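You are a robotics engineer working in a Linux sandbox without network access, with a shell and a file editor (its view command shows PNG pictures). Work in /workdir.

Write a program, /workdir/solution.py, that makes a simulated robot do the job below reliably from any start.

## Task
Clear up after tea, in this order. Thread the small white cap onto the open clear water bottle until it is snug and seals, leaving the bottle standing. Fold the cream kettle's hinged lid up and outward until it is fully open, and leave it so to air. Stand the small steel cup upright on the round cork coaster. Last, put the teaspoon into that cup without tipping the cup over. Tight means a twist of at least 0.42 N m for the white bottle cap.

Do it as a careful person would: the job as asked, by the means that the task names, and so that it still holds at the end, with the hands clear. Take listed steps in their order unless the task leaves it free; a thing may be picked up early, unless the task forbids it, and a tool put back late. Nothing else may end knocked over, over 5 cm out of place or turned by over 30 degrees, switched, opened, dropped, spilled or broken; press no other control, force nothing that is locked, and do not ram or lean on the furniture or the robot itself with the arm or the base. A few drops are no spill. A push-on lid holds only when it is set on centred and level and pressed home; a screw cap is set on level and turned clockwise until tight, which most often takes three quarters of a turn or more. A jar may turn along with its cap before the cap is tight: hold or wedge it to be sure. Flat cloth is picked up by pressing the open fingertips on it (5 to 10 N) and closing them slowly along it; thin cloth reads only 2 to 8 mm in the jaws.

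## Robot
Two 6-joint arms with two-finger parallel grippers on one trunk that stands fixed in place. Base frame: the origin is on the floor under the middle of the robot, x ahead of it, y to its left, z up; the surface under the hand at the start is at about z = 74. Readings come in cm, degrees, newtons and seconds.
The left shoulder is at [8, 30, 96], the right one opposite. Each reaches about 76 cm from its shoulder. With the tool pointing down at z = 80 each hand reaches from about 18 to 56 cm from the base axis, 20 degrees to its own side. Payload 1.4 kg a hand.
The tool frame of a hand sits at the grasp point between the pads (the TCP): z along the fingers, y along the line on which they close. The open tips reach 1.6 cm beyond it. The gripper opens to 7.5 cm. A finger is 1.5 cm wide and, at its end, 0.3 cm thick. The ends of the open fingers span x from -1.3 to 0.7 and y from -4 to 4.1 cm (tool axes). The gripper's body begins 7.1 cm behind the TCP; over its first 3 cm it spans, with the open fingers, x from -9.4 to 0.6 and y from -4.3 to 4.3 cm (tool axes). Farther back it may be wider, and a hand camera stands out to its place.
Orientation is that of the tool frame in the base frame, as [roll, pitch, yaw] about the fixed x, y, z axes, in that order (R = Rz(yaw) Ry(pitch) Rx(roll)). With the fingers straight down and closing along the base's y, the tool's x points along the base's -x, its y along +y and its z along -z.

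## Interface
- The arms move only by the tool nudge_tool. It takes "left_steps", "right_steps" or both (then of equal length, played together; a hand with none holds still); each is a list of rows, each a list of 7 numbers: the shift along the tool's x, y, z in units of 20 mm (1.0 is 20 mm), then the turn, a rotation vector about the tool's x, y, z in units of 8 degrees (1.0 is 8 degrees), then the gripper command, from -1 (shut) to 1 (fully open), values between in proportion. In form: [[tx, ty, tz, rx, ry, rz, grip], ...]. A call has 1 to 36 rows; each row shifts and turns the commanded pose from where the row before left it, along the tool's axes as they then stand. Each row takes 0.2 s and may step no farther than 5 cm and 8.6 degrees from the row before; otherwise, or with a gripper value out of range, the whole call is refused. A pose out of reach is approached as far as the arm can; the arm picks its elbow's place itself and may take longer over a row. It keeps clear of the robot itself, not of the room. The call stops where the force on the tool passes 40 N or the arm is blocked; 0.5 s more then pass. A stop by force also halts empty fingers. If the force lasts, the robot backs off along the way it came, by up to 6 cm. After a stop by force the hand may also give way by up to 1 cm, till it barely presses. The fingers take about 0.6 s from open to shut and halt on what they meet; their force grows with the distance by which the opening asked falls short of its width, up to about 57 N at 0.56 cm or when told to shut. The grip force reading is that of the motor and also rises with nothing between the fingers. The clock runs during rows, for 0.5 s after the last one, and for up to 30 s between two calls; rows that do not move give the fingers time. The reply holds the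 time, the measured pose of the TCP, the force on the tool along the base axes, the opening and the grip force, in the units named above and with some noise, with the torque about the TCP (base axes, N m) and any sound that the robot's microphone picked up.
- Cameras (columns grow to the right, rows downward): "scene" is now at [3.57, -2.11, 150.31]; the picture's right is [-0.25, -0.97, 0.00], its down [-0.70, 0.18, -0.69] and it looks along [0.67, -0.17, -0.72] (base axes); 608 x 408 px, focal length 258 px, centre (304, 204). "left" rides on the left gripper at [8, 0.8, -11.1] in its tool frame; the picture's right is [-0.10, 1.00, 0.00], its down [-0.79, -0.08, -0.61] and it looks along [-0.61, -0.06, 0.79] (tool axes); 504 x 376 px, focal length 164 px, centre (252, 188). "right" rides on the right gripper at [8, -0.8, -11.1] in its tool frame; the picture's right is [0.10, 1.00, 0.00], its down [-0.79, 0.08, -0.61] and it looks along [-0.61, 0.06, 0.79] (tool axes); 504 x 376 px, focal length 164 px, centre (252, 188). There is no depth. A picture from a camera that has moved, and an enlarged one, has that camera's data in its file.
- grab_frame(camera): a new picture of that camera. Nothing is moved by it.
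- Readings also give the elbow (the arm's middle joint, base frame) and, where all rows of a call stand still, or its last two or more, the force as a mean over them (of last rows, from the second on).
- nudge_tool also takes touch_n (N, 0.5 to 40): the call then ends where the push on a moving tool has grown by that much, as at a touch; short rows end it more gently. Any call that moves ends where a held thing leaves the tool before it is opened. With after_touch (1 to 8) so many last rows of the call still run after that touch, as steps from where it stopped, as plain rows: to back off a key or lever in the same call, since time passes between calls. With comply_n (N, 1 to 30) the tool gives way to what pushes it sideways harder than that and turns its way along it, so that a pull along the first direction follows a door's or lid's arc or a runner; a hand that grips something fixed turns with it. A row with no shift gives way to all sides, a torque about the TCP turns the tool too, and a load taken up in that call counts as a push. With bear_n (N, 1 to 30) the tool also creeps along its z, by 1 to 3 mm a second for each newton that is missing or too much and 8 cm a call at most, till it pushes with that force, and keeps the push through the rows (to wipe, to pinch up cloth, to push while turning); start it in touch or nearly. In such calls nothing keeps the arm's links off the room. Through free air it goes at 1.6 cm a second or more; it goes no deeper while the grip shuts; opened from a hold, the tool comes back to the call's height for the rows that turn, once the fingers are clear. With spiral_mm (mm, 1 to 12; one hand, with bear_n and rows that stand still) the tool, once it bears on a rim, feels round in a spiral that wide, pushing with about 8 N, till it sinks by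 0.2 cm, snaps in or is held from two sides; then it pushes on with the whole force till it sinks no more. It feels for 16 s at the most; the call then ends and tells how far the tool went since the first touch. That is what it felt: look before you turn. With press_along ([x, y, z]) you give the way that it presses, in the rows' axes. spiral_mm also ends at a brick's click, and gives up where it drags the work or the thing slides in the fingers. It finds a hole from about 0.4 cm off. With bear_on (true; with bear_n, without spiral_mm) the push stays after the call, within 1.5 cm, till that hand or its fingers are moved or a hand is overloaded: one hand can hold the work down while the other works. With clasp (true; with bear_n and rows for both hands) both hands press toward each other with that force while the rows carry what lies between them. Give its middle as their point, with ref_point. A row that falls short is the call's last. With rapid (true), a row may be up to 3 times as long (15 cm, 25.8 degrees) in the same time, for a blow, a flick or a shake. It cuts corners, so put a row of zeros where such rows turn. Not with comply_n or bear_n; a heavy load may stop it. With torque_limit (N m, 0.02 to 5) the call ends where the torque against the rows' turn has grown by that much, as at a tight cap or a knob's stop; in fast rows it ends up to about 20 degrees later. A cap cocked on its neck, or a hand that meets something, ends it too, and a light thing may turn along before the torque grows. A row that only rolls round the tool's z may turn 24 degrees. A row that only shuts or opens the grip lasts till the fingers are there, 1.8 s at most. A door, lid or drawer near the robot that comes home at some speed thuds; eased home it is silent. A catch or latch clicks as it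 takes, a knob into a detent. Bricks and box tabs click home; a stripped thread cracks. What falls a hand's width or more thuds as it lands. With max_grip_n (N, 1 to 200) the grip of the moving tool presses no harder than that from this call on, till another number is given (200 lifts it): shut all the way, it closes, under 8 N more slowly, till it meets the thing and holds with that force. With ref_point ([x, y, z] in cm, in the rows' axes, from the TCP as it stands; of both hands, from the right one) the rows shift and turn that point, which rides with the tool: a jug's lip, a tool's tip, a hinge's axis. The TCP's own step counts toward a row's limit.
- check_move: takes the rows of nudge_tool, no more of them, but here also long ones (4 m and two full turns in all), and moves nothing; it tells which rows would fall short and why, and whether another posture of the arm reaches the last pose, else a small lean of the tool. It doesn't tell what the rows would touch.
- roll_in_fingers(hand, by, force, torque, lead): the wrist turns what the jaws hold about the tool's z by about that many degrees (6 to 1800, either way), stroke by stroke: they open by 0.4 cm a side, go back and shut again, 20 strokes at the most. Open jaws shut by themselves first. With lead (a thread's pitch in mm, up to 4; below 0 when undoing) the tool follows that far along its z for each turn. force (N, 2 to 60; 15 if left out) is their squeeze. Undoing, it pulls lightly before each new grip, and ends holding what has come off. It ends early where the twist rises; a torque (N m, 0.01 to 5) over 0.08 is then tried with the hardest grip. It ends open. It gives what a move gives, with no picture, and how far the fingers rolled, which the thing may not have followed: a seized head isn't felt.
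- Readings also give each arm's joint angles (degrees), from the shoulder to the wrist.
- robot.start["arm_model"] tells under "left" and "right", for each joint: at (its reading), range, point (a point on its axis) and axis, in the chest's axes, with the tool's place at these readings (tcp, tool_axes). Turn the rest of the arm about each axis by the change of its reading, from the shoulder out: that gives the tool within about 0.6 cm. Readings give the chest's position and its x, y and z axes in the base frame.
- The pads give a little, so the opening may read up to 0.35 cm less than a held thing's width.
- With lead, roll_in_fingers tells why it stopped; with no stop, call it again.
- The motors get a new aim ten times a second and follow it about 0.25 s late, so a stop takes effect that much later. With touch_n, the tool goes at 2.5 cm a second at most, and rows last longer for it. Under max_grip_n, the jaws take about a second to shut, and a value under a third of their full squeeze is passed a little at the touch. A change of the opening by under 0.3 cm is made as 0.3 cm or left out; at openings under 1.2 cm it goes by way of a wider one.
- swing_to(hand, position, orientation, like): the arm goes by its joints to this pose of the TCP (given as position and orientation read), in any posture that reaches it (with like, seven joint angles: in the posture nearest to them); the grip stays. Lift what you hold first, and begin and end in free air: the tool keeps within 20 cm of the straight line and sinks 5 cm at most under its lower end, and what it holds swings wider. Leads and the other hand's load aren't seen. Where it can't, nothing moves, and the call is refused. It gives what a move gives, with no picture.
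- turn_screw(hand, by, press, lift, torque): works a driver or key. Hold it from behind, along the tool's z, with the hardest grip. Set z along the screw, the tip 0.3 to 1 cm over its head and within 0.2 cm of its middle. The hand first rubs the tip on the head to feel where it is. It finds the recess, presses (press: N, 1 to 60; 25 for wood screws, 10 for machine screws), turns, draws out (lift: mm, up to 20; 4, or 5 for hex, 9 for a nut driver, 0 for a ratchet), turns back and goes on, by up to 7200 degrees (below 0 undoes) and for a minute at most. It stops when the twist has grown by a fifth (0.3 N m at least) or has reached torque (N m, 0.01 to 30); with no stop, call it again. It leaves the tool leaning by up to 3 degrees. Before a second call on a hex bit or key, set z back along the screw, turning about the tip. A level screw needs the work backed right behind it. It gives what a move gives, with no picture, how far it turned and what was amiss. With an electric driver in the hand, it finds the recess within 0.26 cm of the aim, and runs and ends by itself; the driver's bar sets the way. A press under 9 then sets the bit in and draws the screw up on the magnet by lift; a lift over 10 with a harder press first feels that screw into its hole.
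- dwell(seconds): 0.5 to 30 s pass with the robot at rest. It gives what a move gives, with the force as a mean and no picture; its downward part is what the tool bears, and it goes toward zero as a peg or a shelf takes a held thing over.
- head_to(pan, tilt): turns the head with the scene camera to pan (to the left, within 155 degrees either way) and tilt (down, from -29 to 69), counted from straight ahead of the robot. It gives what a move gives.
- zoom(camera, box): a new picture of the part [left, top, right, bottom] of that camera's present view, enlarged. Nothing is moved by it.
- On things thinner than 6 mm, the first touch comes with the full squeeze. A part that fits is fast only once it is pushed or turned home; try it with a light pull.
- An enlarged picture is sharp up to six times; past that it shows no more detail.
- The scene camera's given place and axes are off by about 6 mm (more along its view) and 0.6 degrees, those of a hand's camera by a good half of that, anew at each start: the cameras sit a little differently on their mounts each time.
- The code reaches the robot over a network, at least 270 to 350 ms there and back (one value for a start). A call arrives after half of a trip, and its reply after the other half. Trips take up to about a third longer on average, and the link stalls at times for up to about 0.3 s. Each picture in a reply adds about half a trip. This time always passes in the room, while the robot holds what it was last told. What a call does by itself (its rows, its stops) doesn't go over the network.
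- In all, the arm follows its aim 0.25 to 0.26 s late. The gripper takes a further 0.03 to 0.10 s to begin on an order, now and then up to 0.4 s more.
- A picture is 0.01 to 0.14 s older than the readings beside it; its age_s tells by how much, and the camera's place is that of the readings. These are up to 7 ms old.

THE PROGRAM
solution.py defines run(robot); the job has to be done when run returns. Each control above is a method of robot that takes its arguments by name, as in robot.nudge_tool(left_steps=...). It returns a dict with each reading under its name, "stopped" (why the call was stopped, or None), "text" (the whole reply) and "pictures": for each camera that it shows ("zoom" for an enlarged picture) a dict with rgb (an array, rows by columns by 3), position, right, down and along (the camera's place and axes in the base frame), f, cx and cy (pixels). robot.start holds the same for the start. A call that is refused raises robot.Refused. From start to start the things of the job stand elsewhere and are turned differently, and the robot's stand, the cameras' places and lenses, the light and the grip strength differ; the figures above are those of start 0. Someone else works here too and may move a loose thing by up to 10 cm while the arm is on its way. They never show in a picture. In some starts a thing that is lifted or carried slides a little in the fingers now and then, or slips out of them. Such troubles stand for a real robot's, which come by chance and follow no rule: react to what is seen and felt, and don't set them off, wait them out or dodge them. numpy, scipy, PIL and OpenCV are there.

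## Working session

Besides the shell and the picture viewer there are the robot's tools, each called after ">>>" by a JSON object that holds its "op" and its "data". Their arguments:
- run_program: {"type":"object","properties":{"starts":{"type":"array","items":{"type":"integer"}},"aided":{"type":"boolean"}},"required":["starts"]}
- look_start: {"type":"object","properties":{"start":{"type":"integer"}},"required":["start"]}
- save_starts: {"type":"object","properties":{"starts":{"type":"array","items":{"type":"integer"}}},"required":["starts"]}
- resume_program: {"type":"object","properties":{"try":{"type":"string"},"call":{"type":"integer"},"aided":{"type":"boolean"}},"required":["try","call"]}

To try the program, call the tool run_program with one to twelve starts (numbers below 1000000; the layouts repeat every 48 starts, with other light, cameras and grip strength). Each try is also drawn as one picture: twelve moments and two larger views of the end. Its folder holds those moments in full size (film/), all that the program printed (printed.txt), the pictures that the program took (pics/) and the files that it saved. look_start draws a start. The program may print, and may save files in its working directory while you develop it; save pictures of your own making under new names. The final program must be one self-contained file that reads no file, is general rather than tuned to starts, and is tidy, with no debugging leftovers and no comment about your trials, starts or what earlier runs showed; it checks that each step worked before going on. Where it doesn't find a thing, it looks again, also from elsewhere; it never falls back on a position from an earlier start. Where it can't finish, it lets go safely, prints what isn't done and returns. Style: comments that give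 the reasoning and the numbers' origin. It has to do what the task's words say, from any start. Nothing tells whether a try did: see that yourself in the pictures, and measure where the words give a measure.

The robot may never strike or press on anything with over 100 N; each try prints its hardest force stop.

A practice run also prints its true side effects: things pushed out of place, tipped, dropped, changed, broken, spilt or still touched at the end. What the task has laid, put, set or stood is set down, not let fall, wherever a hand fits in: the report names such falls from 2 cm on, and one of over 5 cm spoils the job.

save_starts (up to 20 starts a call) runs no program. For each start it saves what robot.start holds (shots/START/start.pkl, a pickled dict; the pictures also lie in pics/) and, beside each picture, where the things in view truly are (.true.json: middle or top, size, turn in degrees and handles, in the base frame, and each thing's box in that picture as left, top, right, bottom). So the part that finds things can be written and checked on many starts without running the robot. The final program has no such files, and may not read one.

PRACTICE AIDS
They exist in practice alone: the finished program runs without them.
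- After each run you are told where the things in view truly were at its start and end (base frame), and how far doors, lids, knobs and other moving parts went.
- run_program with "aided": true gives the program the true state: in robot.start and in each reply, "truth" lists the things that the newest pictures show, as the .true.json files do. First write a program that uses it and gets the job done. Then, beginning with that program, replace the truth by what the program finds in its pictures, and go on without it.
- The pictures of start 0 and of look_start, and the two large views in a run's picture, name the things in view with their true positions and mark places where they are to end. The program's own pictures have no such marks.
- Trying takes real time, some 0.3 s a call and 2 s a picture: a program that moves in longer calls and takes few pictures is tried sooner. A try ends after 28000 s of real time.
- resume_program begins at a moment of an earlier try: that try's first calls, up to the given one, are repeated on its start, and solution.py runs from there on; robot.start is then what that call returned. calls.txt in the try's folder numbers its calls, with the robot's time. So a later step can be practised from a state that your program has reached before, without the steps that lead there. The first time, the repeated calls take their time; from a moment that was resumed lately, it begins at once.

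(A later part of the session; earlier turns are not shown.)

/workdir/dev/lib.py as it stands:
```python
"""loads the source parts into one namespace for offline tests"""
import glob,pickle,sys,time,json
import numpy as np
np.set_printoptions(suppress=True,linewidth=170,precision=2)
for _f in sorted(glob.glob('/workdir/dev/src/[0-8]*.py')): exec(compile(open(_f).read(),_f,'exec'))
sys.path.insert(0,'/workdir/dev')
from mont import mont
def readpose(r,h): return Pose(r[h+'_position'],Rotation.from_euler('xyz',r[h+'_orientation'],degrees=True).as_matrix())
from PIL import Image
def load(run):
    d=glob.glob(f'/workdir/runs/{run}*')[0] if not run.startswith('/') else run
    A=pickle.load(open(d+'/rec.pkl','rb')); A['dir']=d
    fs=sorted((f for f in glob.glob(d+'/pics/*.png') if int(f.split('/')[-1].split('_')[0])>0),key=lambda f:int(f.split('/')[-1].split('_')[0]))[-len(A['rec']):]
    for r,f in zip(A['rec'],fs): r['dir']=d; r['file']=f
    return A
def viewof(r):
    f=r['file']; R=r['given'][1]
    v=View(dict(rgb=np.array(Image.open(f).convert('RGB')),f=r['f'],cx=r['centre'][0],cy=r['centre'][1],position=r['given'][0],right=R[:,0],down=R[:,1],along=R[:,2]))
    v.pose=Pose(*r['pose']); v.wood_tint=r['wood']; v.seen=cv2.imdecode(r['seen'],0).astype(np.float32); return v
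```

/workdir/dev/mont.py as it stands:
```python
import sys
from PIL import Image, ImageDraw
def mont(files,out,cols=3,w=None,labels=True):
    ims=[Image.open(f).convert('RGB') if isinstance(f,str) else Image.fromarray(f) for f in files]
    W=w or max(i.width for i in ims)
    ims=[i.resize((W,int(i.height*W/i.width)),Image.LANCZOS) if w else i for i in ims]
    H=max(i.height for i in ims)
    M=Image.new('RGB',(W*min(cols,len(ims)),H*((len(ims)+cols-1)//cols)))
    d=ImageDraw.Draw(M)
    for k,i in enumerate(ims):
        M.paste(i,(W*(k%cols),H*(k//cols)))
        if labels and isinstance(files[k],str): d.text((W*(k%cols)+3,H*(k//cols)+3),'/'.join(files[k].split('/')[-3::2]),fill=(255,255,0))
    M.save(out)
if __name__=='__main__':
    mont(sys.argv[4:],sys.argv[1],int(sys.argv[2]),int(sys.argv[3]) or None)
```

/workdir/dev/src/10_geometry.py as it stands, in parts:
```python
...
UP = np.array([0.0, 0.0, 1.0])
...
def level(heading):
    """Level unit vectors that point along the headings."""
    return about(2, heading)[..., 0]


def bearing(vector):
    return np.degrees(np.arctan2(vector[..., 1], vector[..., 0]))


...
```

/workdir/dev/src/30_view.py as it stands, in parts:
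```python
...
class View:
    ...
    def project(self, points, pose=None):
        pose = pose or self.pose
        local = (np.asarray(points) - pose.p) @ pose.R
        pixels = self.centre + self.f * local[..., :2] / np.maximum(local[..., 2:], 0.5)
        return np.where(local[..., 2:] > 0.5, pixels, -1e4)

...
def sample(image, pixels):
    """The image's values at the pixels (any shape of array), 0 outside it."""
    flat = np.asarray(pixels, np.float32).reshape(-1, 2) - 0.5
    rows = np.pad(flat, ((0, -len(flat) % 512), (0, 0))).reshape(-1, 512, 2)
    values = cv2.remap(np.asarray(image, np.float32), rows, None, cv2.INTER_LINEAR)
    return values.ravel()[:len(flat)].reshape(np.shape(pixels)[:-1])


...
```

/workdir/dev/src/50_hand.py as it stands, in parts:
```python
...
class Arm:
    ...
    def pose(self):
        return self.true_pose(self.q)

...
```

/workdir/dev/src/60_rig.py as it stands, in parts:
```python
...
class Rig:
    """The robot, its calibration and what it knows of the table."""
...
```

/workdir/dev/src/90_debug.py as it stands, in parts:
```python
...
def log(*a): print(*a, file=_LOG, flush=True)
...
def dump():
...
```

View /workdir/dev/v.png

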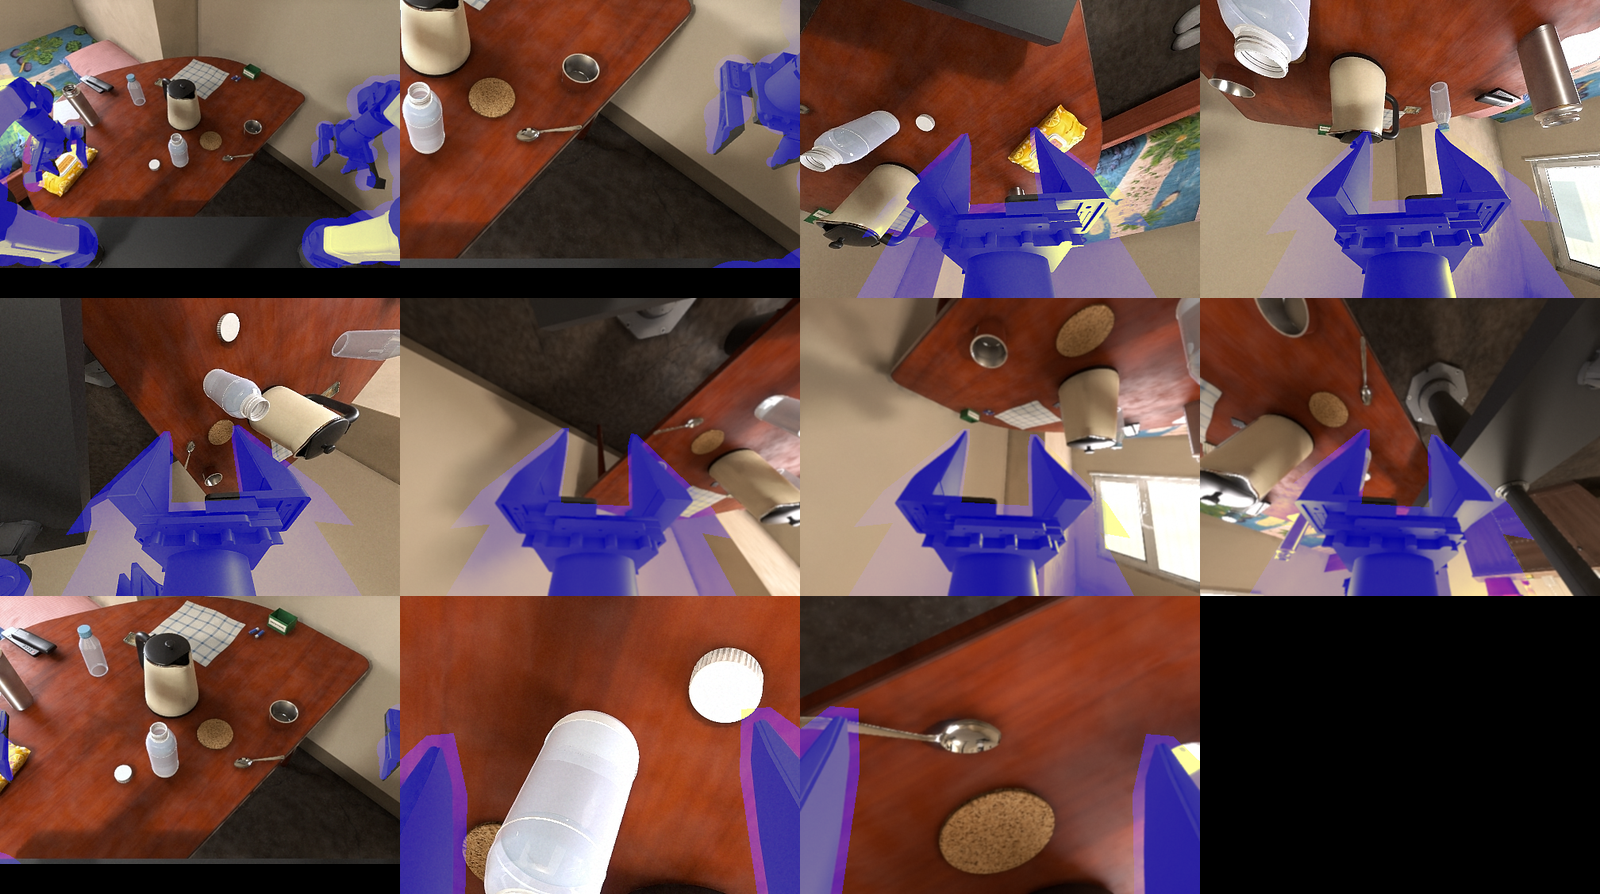

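>>> {"op": "run_program", "data": {"starts": [49,55,58,60,63,69,76,83], "aided": true}}

```text
start 49: the program ran to its end; ended at 87 s after 59 calls; force stops 0; side effects: none; picture: runs/010_start49/film.png
truly, at the start (base frame, cm): water bottle middle [44.0, 25.1, 82.9], turned -85.0 degrees; kettle lid middle [64.3, 0.1, 93.9], turned to -0.0 degrees (shut 0.0, open 82.0); steel cup middle [52.7, -17.5, 76.6], turned -128.0 degrees; coaster middle [44.1, 5.0, 74.3], turned -13.0 degrees; teaspoon middle [29.6, -0.5, 74.7], turned -108.0 degrees; battery middle [55.5, -46.0, 74.5], turned 90.0 degrees; white bottle cap middle [54.0, 26.0, 74.8], turned -180.0 degrees; battery middle [58.0, -46.0, 74.5], turned -100.0 degrees; used battery box middle [53.0, -55.5, 76.2], turned -180.0 degrees; drying cloth middle [72.9, -32.2, 74.1], its own corners [[83.5, -16.3, 74.2], [57.9, -21.3, 74.5], [62.7, -47.2, 74.1], [88.2, -42.1, 74.3]], 100% lying open; kettle switch middle [69.5, -9.7, 76.2], turned to -0.0 degrees (shut 0.0, open 14.0); kettle middle [67.1, 0.0, 83.8], turned 0.0 degrees; wipe pack lid middle [69.5, 46.5, 79.0], turned to -0.0 degrees (shut 0.0, open 150.0); wet wipe pack middle [69.5, 46.5, 76.6], turned 112.0 degrees
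truly, at the end (base frame, cm): water bottle middle [44.0, 25.1, 82.9], turned -85.0 degrees; kettle lid middle [64.3, 0.1, 93.9], turned to -0.0 degrees (shut 0.0, open 82.0); steel cup middle [52.7, -17.5, 76.6], turned -128.0 degrees; coaster middle [44.1, 5.0, 74.3], turned -13.0 degrees; teaspoon middle [29.6, -0.5, 74.7], turned -108.0 degrees; white bottle cap middle [54.0, 26.0, 74.8], turned -180.0 degrees; battery middle [55.5, -46.0, 74.5], turned 90.0 degrees
truly, parts that move: kettle lid turns from 0 (shut) to 82 (open) degrees: -0 at the start, -0 to -0 on the way, -0 at the end; kettle switch turns from 0 (shut) to 14 (open) degrees: -0 at the start, -0 to -0 on the way, -0 at the end; wipe pack lid turns from 0 (shut) to 150 (open) degrees: -0 at the start, -0 to -0 on the way, -0 at the end

start 55: the program ran to its end; ended at 85 s after 57 calls; force stops 0; side effects: none; picture: runs/010_start55/film.png
truly, at the start (base frame, cm): water bottle middle [47.9, 19.0, 82.9], turned 147.0 degrees; kettle lid middle [69.5, -4.9, 93.9], turned to -0.0 degrees (shut 0.0, open 82.0); steel cup middle [57.3, -26.0, 76.6], turned 154.0 degrees; coaster middle [54.8, -2.4, 74.3], turned 3.0 degrees; teaspoon middle [30.5, -10.5, 74.7], turned -151.0 degrees; white bottle cap middle [59.2, 21.0, 74.8], turned -180.0 degrees; battery middle [60.5, -51.0, 74.5], turned 90.0 degrees; battery middle [63.0, -51.0, 74.5], turned -100.0 degrees; wipe pack lid middle [74.5, 41.5, 79.0], turned to -0.0 degrees (shut 0.0, open 150.0); used battery box middle [58.0, -60.5, 76.2], turned -180.0 degrees; wet wipe pack middle [74.5, 41.5, 76.6], turned 112.0 degrees; kettle switch middle [74.7, -14.7, 76.2], turned to -0.0 degrees (shut 0.0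, open 14.0); kettle middle [72.3, -5.0, 83.8], turned 0.0 degrees; drying cloth middle [77.9, -37.2, 74.1], its own corners [[88.5, -21.3, 74.2], [62.9, -26.3, 74.5], [67.7, -52.2, 74.1], [93.2, -47.1, 74.3]], 100% lying open
truly, at the end (base frame, cm): water bottle middle [47.9, 19.0, 82.9], turned 147.0 degrees; kettle lid middle [69.5, -4.9, 93.9], turned to -0.0 degrees (shut 0.0, open 82.0); steel cup middle [57.3, -26.0, 76.6], turned 154.0 degrees; coaster middle [54.8, -2.4, 74.3], turned 3.0 degrees; teaspoon middle [30.5, -10.5, 74.7], turned -151.0 degrees; white bottle cap middle [59.2, 21.0, 74.8], turned -180.0 degrees
truly, parts that move: kettle lid turns from 0 (shut) to 82 (open) degrees: -0 at the start, -0 to -0 on the way, -0 at the end; wipe pack lid turns from 0 (shut) to 150 (open) degrees: -0 at the start, -0 to -0 on the way, -0 at the end; kettle switch turns from 0 (shut) to 14 (open) degrees: -0 at the start, -0 to -0 on the way, -0 at the end

start 58: the program ran to its end; ended at 78 s after 52 calls; force stops 0; side effects: none; picture: runs/010_start58/film.png
truly, at the start (base frame, cm): water bottle middle [60.2, 11.4, 82.9], turned 142.0 degrees; kettle lid middle [66.5, -4.9, 93.9], turned to -0.0 degrees (shut 0.0, open 82.0); steel cup middle [42.1, -20.8, 76.6], turned 76.0 degrees; coaster middle [50.5, -4.1, 74.3], turned -23.0 degrees; teaspoon middle [29.0, 2.5, 74.7], turned 52.0 degrees; white bottle cap middle [56.2, 21.0, 74.8], turned -180.0 degrees; battery middle [60.5, -51.0, 74.5], turned 90.0 degrees; battery middle [63.0, -51.0, 74.5], turned -100.0 degrees; kettle switch middle [71.7, -14.7, 76.2], turned to -0.0 degrees (shut 0.0, open 14.0); used battery box middle [58.0, -60.5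, 76.2], turned -180.0 degrees; wipe pack lid middle [74.5, 41.5, 79.0], turned to -0.0 degrees (shut 0.0, open 150.0); wet wipe pack middle [74.5, 41.5, 76.6], turned 112.0 degrees; kettle middle [69.3, -5.0, 83.8], turned 0.0 degrees; drying cloth middle [77.9, -37.2, 74.1], its own corners [[88.5, -21.3, 74.2], [62.9, -26.3, 74.5], [67.7, -52.2, 74.1], [93.2, -47.1, 74.3]], 100% lying open
truly, at the end (base frame, cm): water bottle middle [60.2, 11.4, 82.9], turned 142.0 degrees; kettle lid middle [66.5, -4.9, 93.9], turned to -0.0 degrees (shut 0.0, open 82.0); steel cup middle [42.1, -20.8, 76.6], turned 76.0 degrees; coaster middle [50.5, -4.1, 74.3], turned -23.0 degrees; teaspoon middle [29.0, 2.5, 74.7], turned 52.0 degrees; white bottle cap middle [56.2, 21.0, 74.8], turned -180.0 degrees
truly, parts that move: kettle lid turns from 0 (shut) to 82 (open) degrees: -0 at the start, -0 to -0 on the way, -0 at the end; kettle switch turns from 0 (shut) to 14 (open) degrees: -0 at the start, -0 to -0 on the way, -0 at the end; wipe pack lid turns from 0 (shut) to 150 (open) degrees: -0 at the start, -0 to -0 on the way, -0 at the end

start 60: the program ran to its end; ended at 87 s after 57 calls; force stops 0; side effects: none; picture: runs/010_start60/film.png
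truly, at the start (base frame, cm): water bottle middle [62.4, 18.3, 82.9], turned -105.0 degrees; kettle lid middle [67.7, 0.1, 93.9], turned to -0.0 degrees (shut 0.0, open 82.0); steel cup middle [52.4, -16.5, 76.6], turned 57.0 degrees; coaster middle [51.4, 3.8, 74.3], turned 146.0 degrees; teaspoon middle [37.0, 1.1, 74.7], turned -101.0 degrees; white bottle cap middle [57.4, 26.0, 74.8], turned -180.0 degrees; used battery box middle [53.0, -55.5, 76.2], turned -180.0 degrees; wipe pack lid middle [69.5, 46.5, 79.0], turned to -0.0 degrees (shut 0.0, open 150.0); drying cloth middle [72.9, -32.2, 74.1], its own corners [[83.5, -16.3, 74.2], [57.9, -21.3, 74.5], [62.7, -47.2, 74.1], [88.2, -42.1, 74.3]], 100% lying open; wet wipe pack middle [69.5, 46.5, 76.6], turned 112.0 degrees; kettle switch middle [72.9, -9.7, 76.2], turned to -0.0 degrees (shut 0.0, open 14.0); kettle middle [70.5, 0.0, 83.8], turned 0.0 degrees
truly, at the end (base frame, cm): water bottle middle [62.4, 18.3, 82.9], turned -105.0 degrees; kettle lid middle [67.7, 0.1, 93.9], turned to -0.0 degrees (shut 0.0, open 82.0); steel cup middle [52.4, -16.5, 76.6], turned 57.0 degrees; coaster middle [51.4, 3.8, 74.3], turned 146.0 degrees; teaspoon middle [37.0, 1.1, 74.7], turned -101.0 degrees; white bottle cap middle [57.4, 26.0, 74.8], turned -180.0 degrees; battery middle [55.5, -46.0, 74.5], turned 90.0 degrees
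truly, parts that move: kettle lid turns from 0 (shut) to 82 (open) degrees: -0 at the start, -0 to -0 on the way, -0 at the end; wipe pack lid turns from 0 (shut) to 150 (open) degrees: -0 at the start, -0 to -0 on the way, -0 at the end; kettle switch turns from 0 (shut) to 14 (open) degrees: -0 at the start, -0 to -0 on the way, -0 at the end

start 63: the program ran to its end; ended at 80 s after 56 calls; force stops 0; side effects: none; picture: runs/010_start63/film.png
truly, at the start (base frame, cm): water bottle middle [49.7, 18.3, 82.9], turned -43.0 degrees; kettle lid middle [70.4, -9.9, 93.9], turned to -0.0 degrees (shut 0.0, open 82.0); steel cup middle [55.6, -37.6, 76.6], turned 156.0 degrees; coaster middle [44.0, -6.9, 74.3], turned 130.0 degrees; teaspoon middle [36.2, -19.5, 74.7], turned 14.0 degrees; white bottle cap middle [60.1, 16.0, 74.8], turned -180.0 degrees; kettle middle [73.2, -10.0, 83.8], turned 0.0 degrees; kettle switch middle [75.6, -19.7, 76.2], turned to -0.0 degrees (shut 0.0, open 14.0); wipe pack lid middle [79.5, 36.5, 79.0], turned to -0.0 degrees (shut 0.0, open 150.0); wet wipe pack middle [79.5, 36.5, 76.6], turned 112.0 degrees; used battery box middle [63.0, -65.5, 76.2], turned -180.0 degrees
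truly, at the end (base frame, cm): water bottle middle [49.7, 18.3, 82.9], turned -43.0 degrees; kettle lid middle [70.4, -9.9, 93.9], turned to -0.0 degrees (shut 0.0, open 82.0); steel cup middle [55.6, -37.6, 76.6], turned 156.0 degrees; coaster middle [44.0, -6.9, 74.3], turned 130.0 degrees; teaspoon middle [36.2, -19.5, 74.7], turned 14.0 degrees; white bottle cap middle [60.1, 16.0, 74.8], turned -180.0 degrees
truly, parts that move: kettle lid turns from 0 (shut) to 82 (open) degrees: -0 at the start, -0 to -0 on the way, -0 at the end; kettle switch turns from 0 (shut) to 14 (open) degrees: -0 at the start, -0 to -0 on the way, -0 at the end; wipe pack lid turns from 0 (shut) to 150 (open) degrees: -0 at the start, -0 to -0 on the way, -0 at the end

start 69: the program ran to its end; ended at 83 s after 57 calls; force stops 0; side effects: none; picture: runs/010_start69/film.png
truly, at the start (base frame, cm): water bottle middle [44.6, 7.3, 82.9], turned 152.0 degrees; kettle lid middle [64.6, 8.1, 93.9], turned to -0.0 degrees (shut 0.0, open 82.0); steel cup middle [59.2, -20.6, 76.6], turned -69.0 degrees; coaster middle [50.3, -3.2, 74.3], turned -55.0 degrees; teaspoon middle [33.9, -6.5, 74.7], turned -58.0 degrees; white bottle cap middle [38.9, 19.1, 74.8], turned -135.0 degrees; wipe pack lid middle [37.5, 53.8, 79.0], turned to -0.0 degrees (shut 0.0, open 150.0); wet wipe pack middle [37.4, 53.7, 76.6], turned 157.0 degrees; steel flask middle [63.0, 52.9, 84.6], turned 105.0 degrees; kettle middle [66.6, 10.0, 83.8], turned 45.0 degrees; blue bottle cap middle [76.2, 32.2, 89.8], turned -135.0 degrees; frosted bottle middle [76.2, 32.2, 82.1], turned -135.0 degrees; white strainer collar middle [55.5, 64.5, 75.8], turned -135.0 degrees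; crumpled wipe middle [48.7, 71.2, 74.8], its own corners [[51.7, 77.5, 74.5], [43.8, 73.5, 75.0], [44.7, 64.2, 74.9], [55.6, 76.0, 74.3]], 51% lying open
truly, at the end (base frame, cm): water bottle middle [44.6, 7.3, 82.9], turned 152.0 degrees; kettle lid middle [64.6, 8.1, 93.9], turned to -0.0 degrees (shut 0.0, open 82.0); steel cup middle [59.2, -20.6, 76.6], turned -69.0 degrees; coaster middle [50.3, -3.2, 74.3], turned -55.0 degrees; teaspoon middle [33.9, -6.5, 74.7], turned -58.0 degrees; white bottle cap middle [38.9, 19.1, 74.8], turned -135.0 degrees; wipe pack lid middle [37.5, 53.8, 79.0], turned to -0.0 degrees (shut 0.0, open 150.0); wet wipe pack middle [37.4, 53.7, 76.6], turned 157.0 degrees; kettle middle [66.6, 10.0, 83.8], turned 45.0 degrees
truly, parts that move: kettle lid turns from 0 (shut) to 82 (open) degrees: -0 at the start, -0 to -0 on the way, -0 at the end; wipe pack lid turns from 0 (shut) to 150 (open) degrees: -0 at the start, -0 to -0 on the way, -0 at the end; kettle switch turns from 0 (shut) to 14 (open) degrees: -0 at the start, -0 to -0 on the way, -0 at the end

start 76: the program ran to its end; ended at 87 s after 58 calls; force stops 0; side effects: none; picture: runs/010_start76/film.png
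truly, at the start (base frame, cm): water bottle middle [28.4, 14.1, 82.9], turned 12.0 degrees; kettle lid middle [58.2, -4.9, 93.9], turned to -0.0 degrees (shut 0.0, open 82.0); steel cup middle [42.3, -27.9, 76.6], turned -90.0 degrees; coaster middle [41.5, -6.5, 74.3], turned 151.0 degrees; teaspoon middle [28.4, -1.0, 74.7], turned -113.0 degrees; white bottle cap middle [47.9, 21.0, 74.8], turned -180.0 degrees; kettle switch middle [63.4, -14.7, 76.2], turned to -0.0 degrees (shut 0.0, open 14.0); battery middle [60.5, -51.0, 74.5], turned 90.0 degrees; kettle middle [61.0, -5.0, 83.8], turned 0.0 degrees; battery middle [63.0, -51.0, 74.5], turned -100.0 degrees; used battery box middle [58.0, -60.5, 76.2], turned -180.0 degrees; wipe pack lid middle [74.5, 41.5, 79.0], turned to -0.0 degrees (shut 0.0, open 150.0); wet wipe pack middle [74.5, 41.5, 76.6], turned 112.0 degrees; drying cloth middle [77.9, -37.2, 74.1], its own corners [[88.5, -21.3, 74.2], [62.9, -26.3, 74.5], [67.7, -52.2, 74.1], [93.2, -47.1, 74.3]], 100% lying open
truly, at the end (base frame, cm): water bottle middle [28.4, 14.1, 82.9], turned 12.0 degrees; kettle lid middle [58.2, -4.9, 93.9], turned to -0.0 degrees (shut 0.0, open 82.0); steel cup middle [42.3, -27.9, 76.6], turned -90.0 degrees; coaster middle [41.5, -6.5, 74.3], turned 151.0 degrees; teaspoon middle [28.4, -1.0, 74.7], turned -113.0 degrees; white bottle cap middle [47.9, 21.0, 74.8], turned -180.0 degrees; kettle middle [61.0, -5.0, 83.8], turned 0.0 degrees; kettle switch middle [63.4, -14.7, 76.2], turned to -0.0 degrees (shut 0.0, open 14.0)
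truly, parts that move: kettle lid turns from 0 (shut) to 82 (open) degrees: -0 at the start, -0 to -0 on the way, -0 at the end; kettle switch turns from 0 (shut) to 14 (open) degrees: -0 at the start, -0 to -0 on the way, -0 at the end; wipe pack lid turns from 0 (shut) to 150 (open) degrees: -0 at the start, -0 to -0 on the way, -0 at the end

start 83: the program ran to its end; ended at 78 s after 54 calls; force stops 0; side effects: none; picture: runs/010_start83/film.png
truly, at the start (base frame, cm): water bottle middle [26.9, 10.5, 82.9], turned 85.0 degrees; kettle lid middle [56.3, -6.3, 93.9], turned to -0.0 degrees (shut 0.0, open 82.0); steel cup middle [36.1, -22.3, 76.6], turned -117.0 degrees; coaster middle [39.2, 4.3, 74.3], turned -93.0 degrees; teaspoon middle [25.3, -10.2, 74.7], turned 40.0 degrees; white bottle cap middle [46.0, 19.6, 74.8], turned -180.0 degrees; kettle switch middle [61.5, -16.1, 76.2], turned to -0.0 degrees (shut 0.0, open 14.0); kettle middle [59.1, -6.4, 83.8], turned 0.0 degrees; wipe pack lid middle [69.5, 36.5, 79.0], turned to -0.0 degrees (shut 0.0, open 150.0); wet wipe pack middle [69.5, 36.5, 76.6], turned 112.0 degrees; battery middle [55.5, -56.0, 74.5], turned 90.0 degrees; battery middle [58.0, -56.0, 74.5], turned -100.0 degrees; drying cloth middle [72.9, -42.2, 74.1], its own corners [[83.5, -26.3, 74.2], [57.9, -31.3, 74.5], [62.7, -57.2, 74.1], [88.2, -52.1, 74.3]], 100% lying open; used battery box middle [53.0, -65.5, 76.2], turned -180.0 degrees
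truly, at the end (base frame, cm): water bottle middle [26.9, 10.5, 82.9], turned 85.0 degrees; kettle lid middle [56.3, -6.3, 93.9], turned to -0.0 degrees (shut 0.0, open 82.0); steel cup middle [36.1, -22.3, 76.6], turned -117.0 degrees; coaster middle [39.2, 4.3, 74.3], turned -93.0 degrees; teaspoon middle [25.3, -10.2, 74.7], turned 40.0 degrees; white bottle cap middle [46.0, 19.6, 74.8], turned -180.0 degrees; kettle middle [59.1, -6.4, 83.8], turned 0.0 degrees; kettle switch middle [61.5, -16.1, 76.2], turned to -0.0 degrees (shut 0.0, open 14.0)
truly, parts that move: kettle lid turns from 0 (shut) to 82 (open) degrees: -0 at the start, -0 to -0 on the way, -0 at the end; kettle switch turns from 0 (shut) to 14 (open) degrees: -0 at the start, -0 to -0 on the way, -0 at the end; wipe pack lid turns from 0 (shut) to 150 (open) degrees: -0 at the start, -0 to -0 on the way, -0 at the end
```

```bash
cd /workdir
for d in runs/010*; do grep -v '^  #' $d/log.txt | sed 's/\[.*\] \[/[/' | tr '\n' ' '; echo; done; cd dev; python3 - <<'E'
from lib import *
ims=[]
for s in (49,55,58,60,63,69,76,83):
    A=load(f'010_start{s}')
    ims+=[viewof(r).rgb for r in A['rec'] if r['tag'] in('water bottle','teaspoon','kettle')]
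mont(ims,'v.png',6,300)
E
```

```text
head [ 0.5   0.06 -0.3  -0.06 -0.2  -0.06] 91.00805854797363 left 7 [0.17, 0.17, 0.26, 0.21, 0.26, 0.26, 0.33] right 7 [0.32, 0.23, 0.24, 0.2, 0.24, 0.23, 0.34] 
head [-1.15 -0.13  1.63 -0.24  0.1  -0.02] 83.8529736995697 left 7 [0.22, 0.18, 0.32, 0.19, 0.24, 0.26, 0.3] right 7 [0.21, 0.18, 0.39, 0.22, 0.19, 0.21, 0.3] 
head [-1.01  0.09  1.63  0.36 -0.29  0.2 ] 77.75568628311157 left 7 [0.24, 0.14, 0.33, 0.19, 0.23, 0.24, 0.29] right 7 [0.25, 0.2, 0.2, 0.35, 0.25, 0.19, 0.29] 
head [-0.45  0.26  0.85 -0.09  0.36 -0.34] 83.67555093765259 left 7 [0.18, 0.16, 0.32, 0.17, 0.21, 0.16, 0.34] right 7 [0.29, 0.24, 0.35, 0.25, 0.22, 0.26, 0.28] 
head [ 0.6   0.1  -0.47 -0.25 -0.19 -0.2 ] 81.20511674880981 left 7 [0.27, 0.17, 0.39, 0.16, 0.28, 0.35, 0.35] right 7 [0.34, 0.26, 0.29, 0.25, 0.22, 0.23, 0.3] 
head [ 0.26 -0.15  1.05  0.45 -0.11 -0.06] 89.71345353126526 left 7 [0.26, 0.11, 0.34, 0.52, 0.2, 0.32, 0.32] right 6 [0.36, 0.25, 0.22, 0.27, 0.21, 0.22] 
head [ 0.06 -0.16 -0.26 -0.03  0.29 -0.21] 87.96239757537842 left 7 [0.18, 0.21, 0.3, 0.23, 0.24, 0.22, 0.24] right 7 [0.25, 0.23, 0.28, 0.32, 0.2, 0.28, 0.26] 
head [-0.34  0.16 -0.   -0.36 -0.38  0.68] 82.79269480705261 left 7 [0.15, 0.14, 0.27, 0.15, 0.24, 0.31, 0.25] right 7 [0.26, 0.19, 0.28, 0.15, 0.18, 0.21, 0.26] 
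```

View /workdir/dev/v.png

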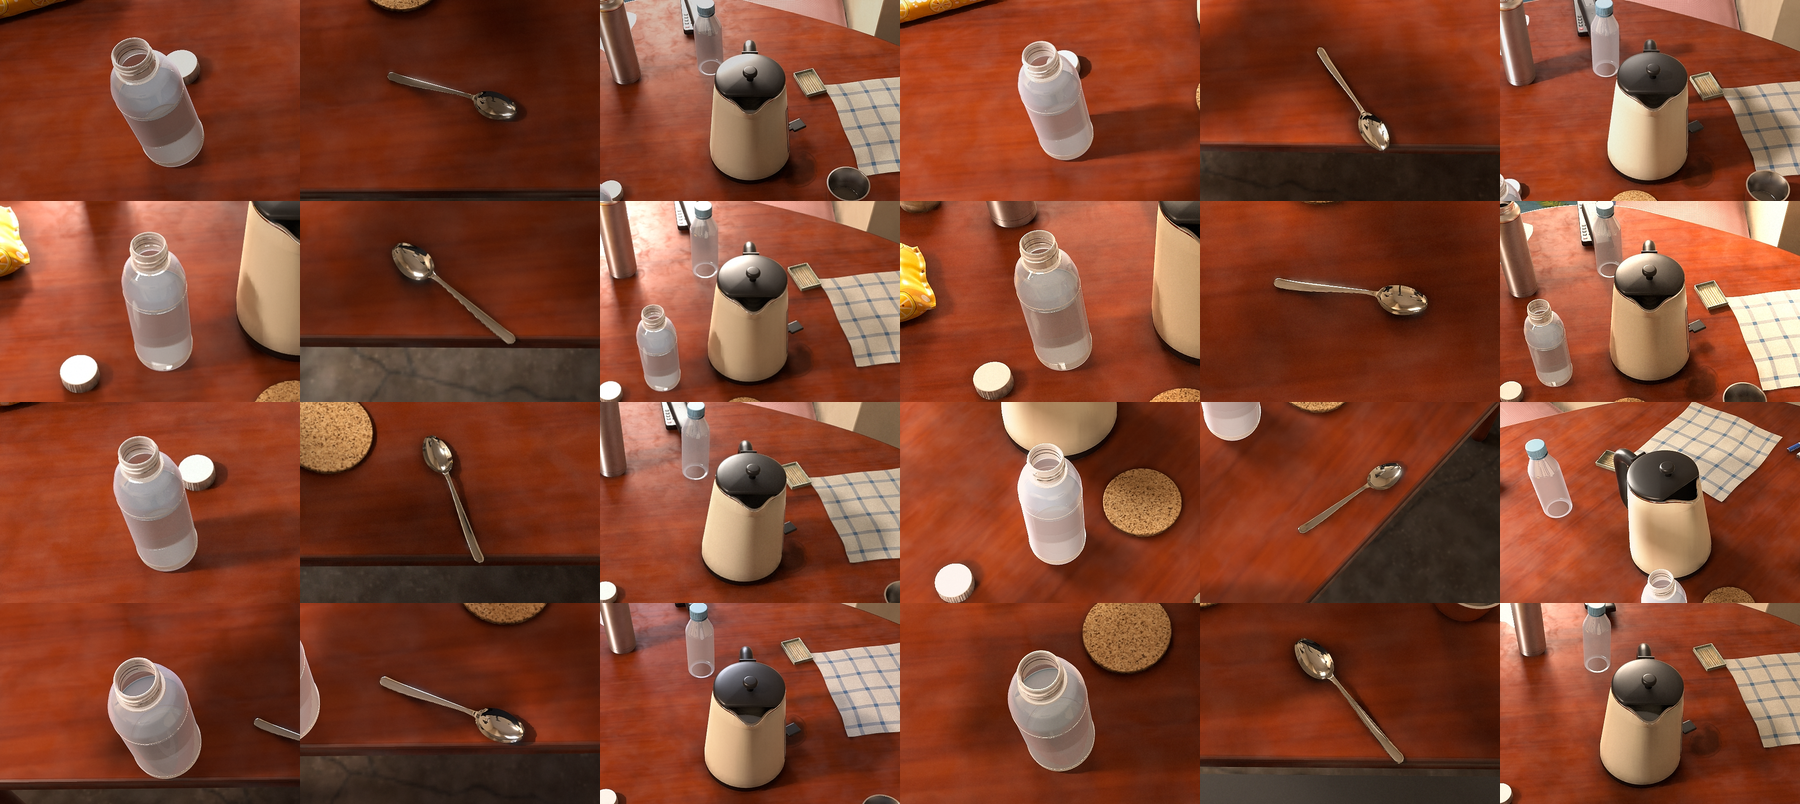

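```bash
cd /workdir/dev; python3 - <<'E'
from lib import *
# metric views: spoon from above, bottle / kettle on the upright plane through the axis
ims=[]
def plane(v,O,a,b,ra,rb,s):
    A,B=np.meshgrid(np.arange(*ra,1/s),np.arange(*rb,1/s)); px=v.project(O+A[...,None]*a+B[...,None]*b)
    im=np.dstack([sample(v.rgb[...,k],px) for k in range(3)]).astype(np.uint8)[::-1].copy()
    for x in range(int(np.ceil(ra[0])),int(ra[1])+1):
        for y in range(int(np.ceil(rb[0])),int(rb[1])+1): cv2.circle(im,(int((x-ra[0])*s),int(im.shape[0]-(y-rb[0])*s)),1 if x%5 or y%5 else 2,(0,255,0),-1)
    return im
A=load('010_start60'); R={r['tag']:r for r in A['rec']}; T=A['rec'][-1]['truth']
v=viewof(R['teaspoon']); t=T['teaspoon']; ims.append(plane(v,np.r_[t['centre'][:2],74.6],level(t['yaw']),level(t['yaw']+90),(-8,8),(-3,3),50))
v=viewof(R['kettle']); k=np.array(T['kettle']['centre'])-[3.15,0,0]; ims.append(plane(v,np.r_[k[:2],93.6],level(0),level(90),(-10,16),(-8,8),30))
v=viewof(R['water bottle']); b=np.r_[T['water bottle']['centre'][:2],74]; ims.append(plane(v,b,UP,level(bearing(b-v.pose.p)+90),(-5,23),(-5,5),28))
v=viewof(R['steel cup']); b=np.r_[T['steel cup']['centre'][:2],79.2]; ims.append(plane(v,b,level(0),level(90),(-8,8),(-5,5),40))
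mont(ims,'v.png',2)
E
```

```text
(no output)
```

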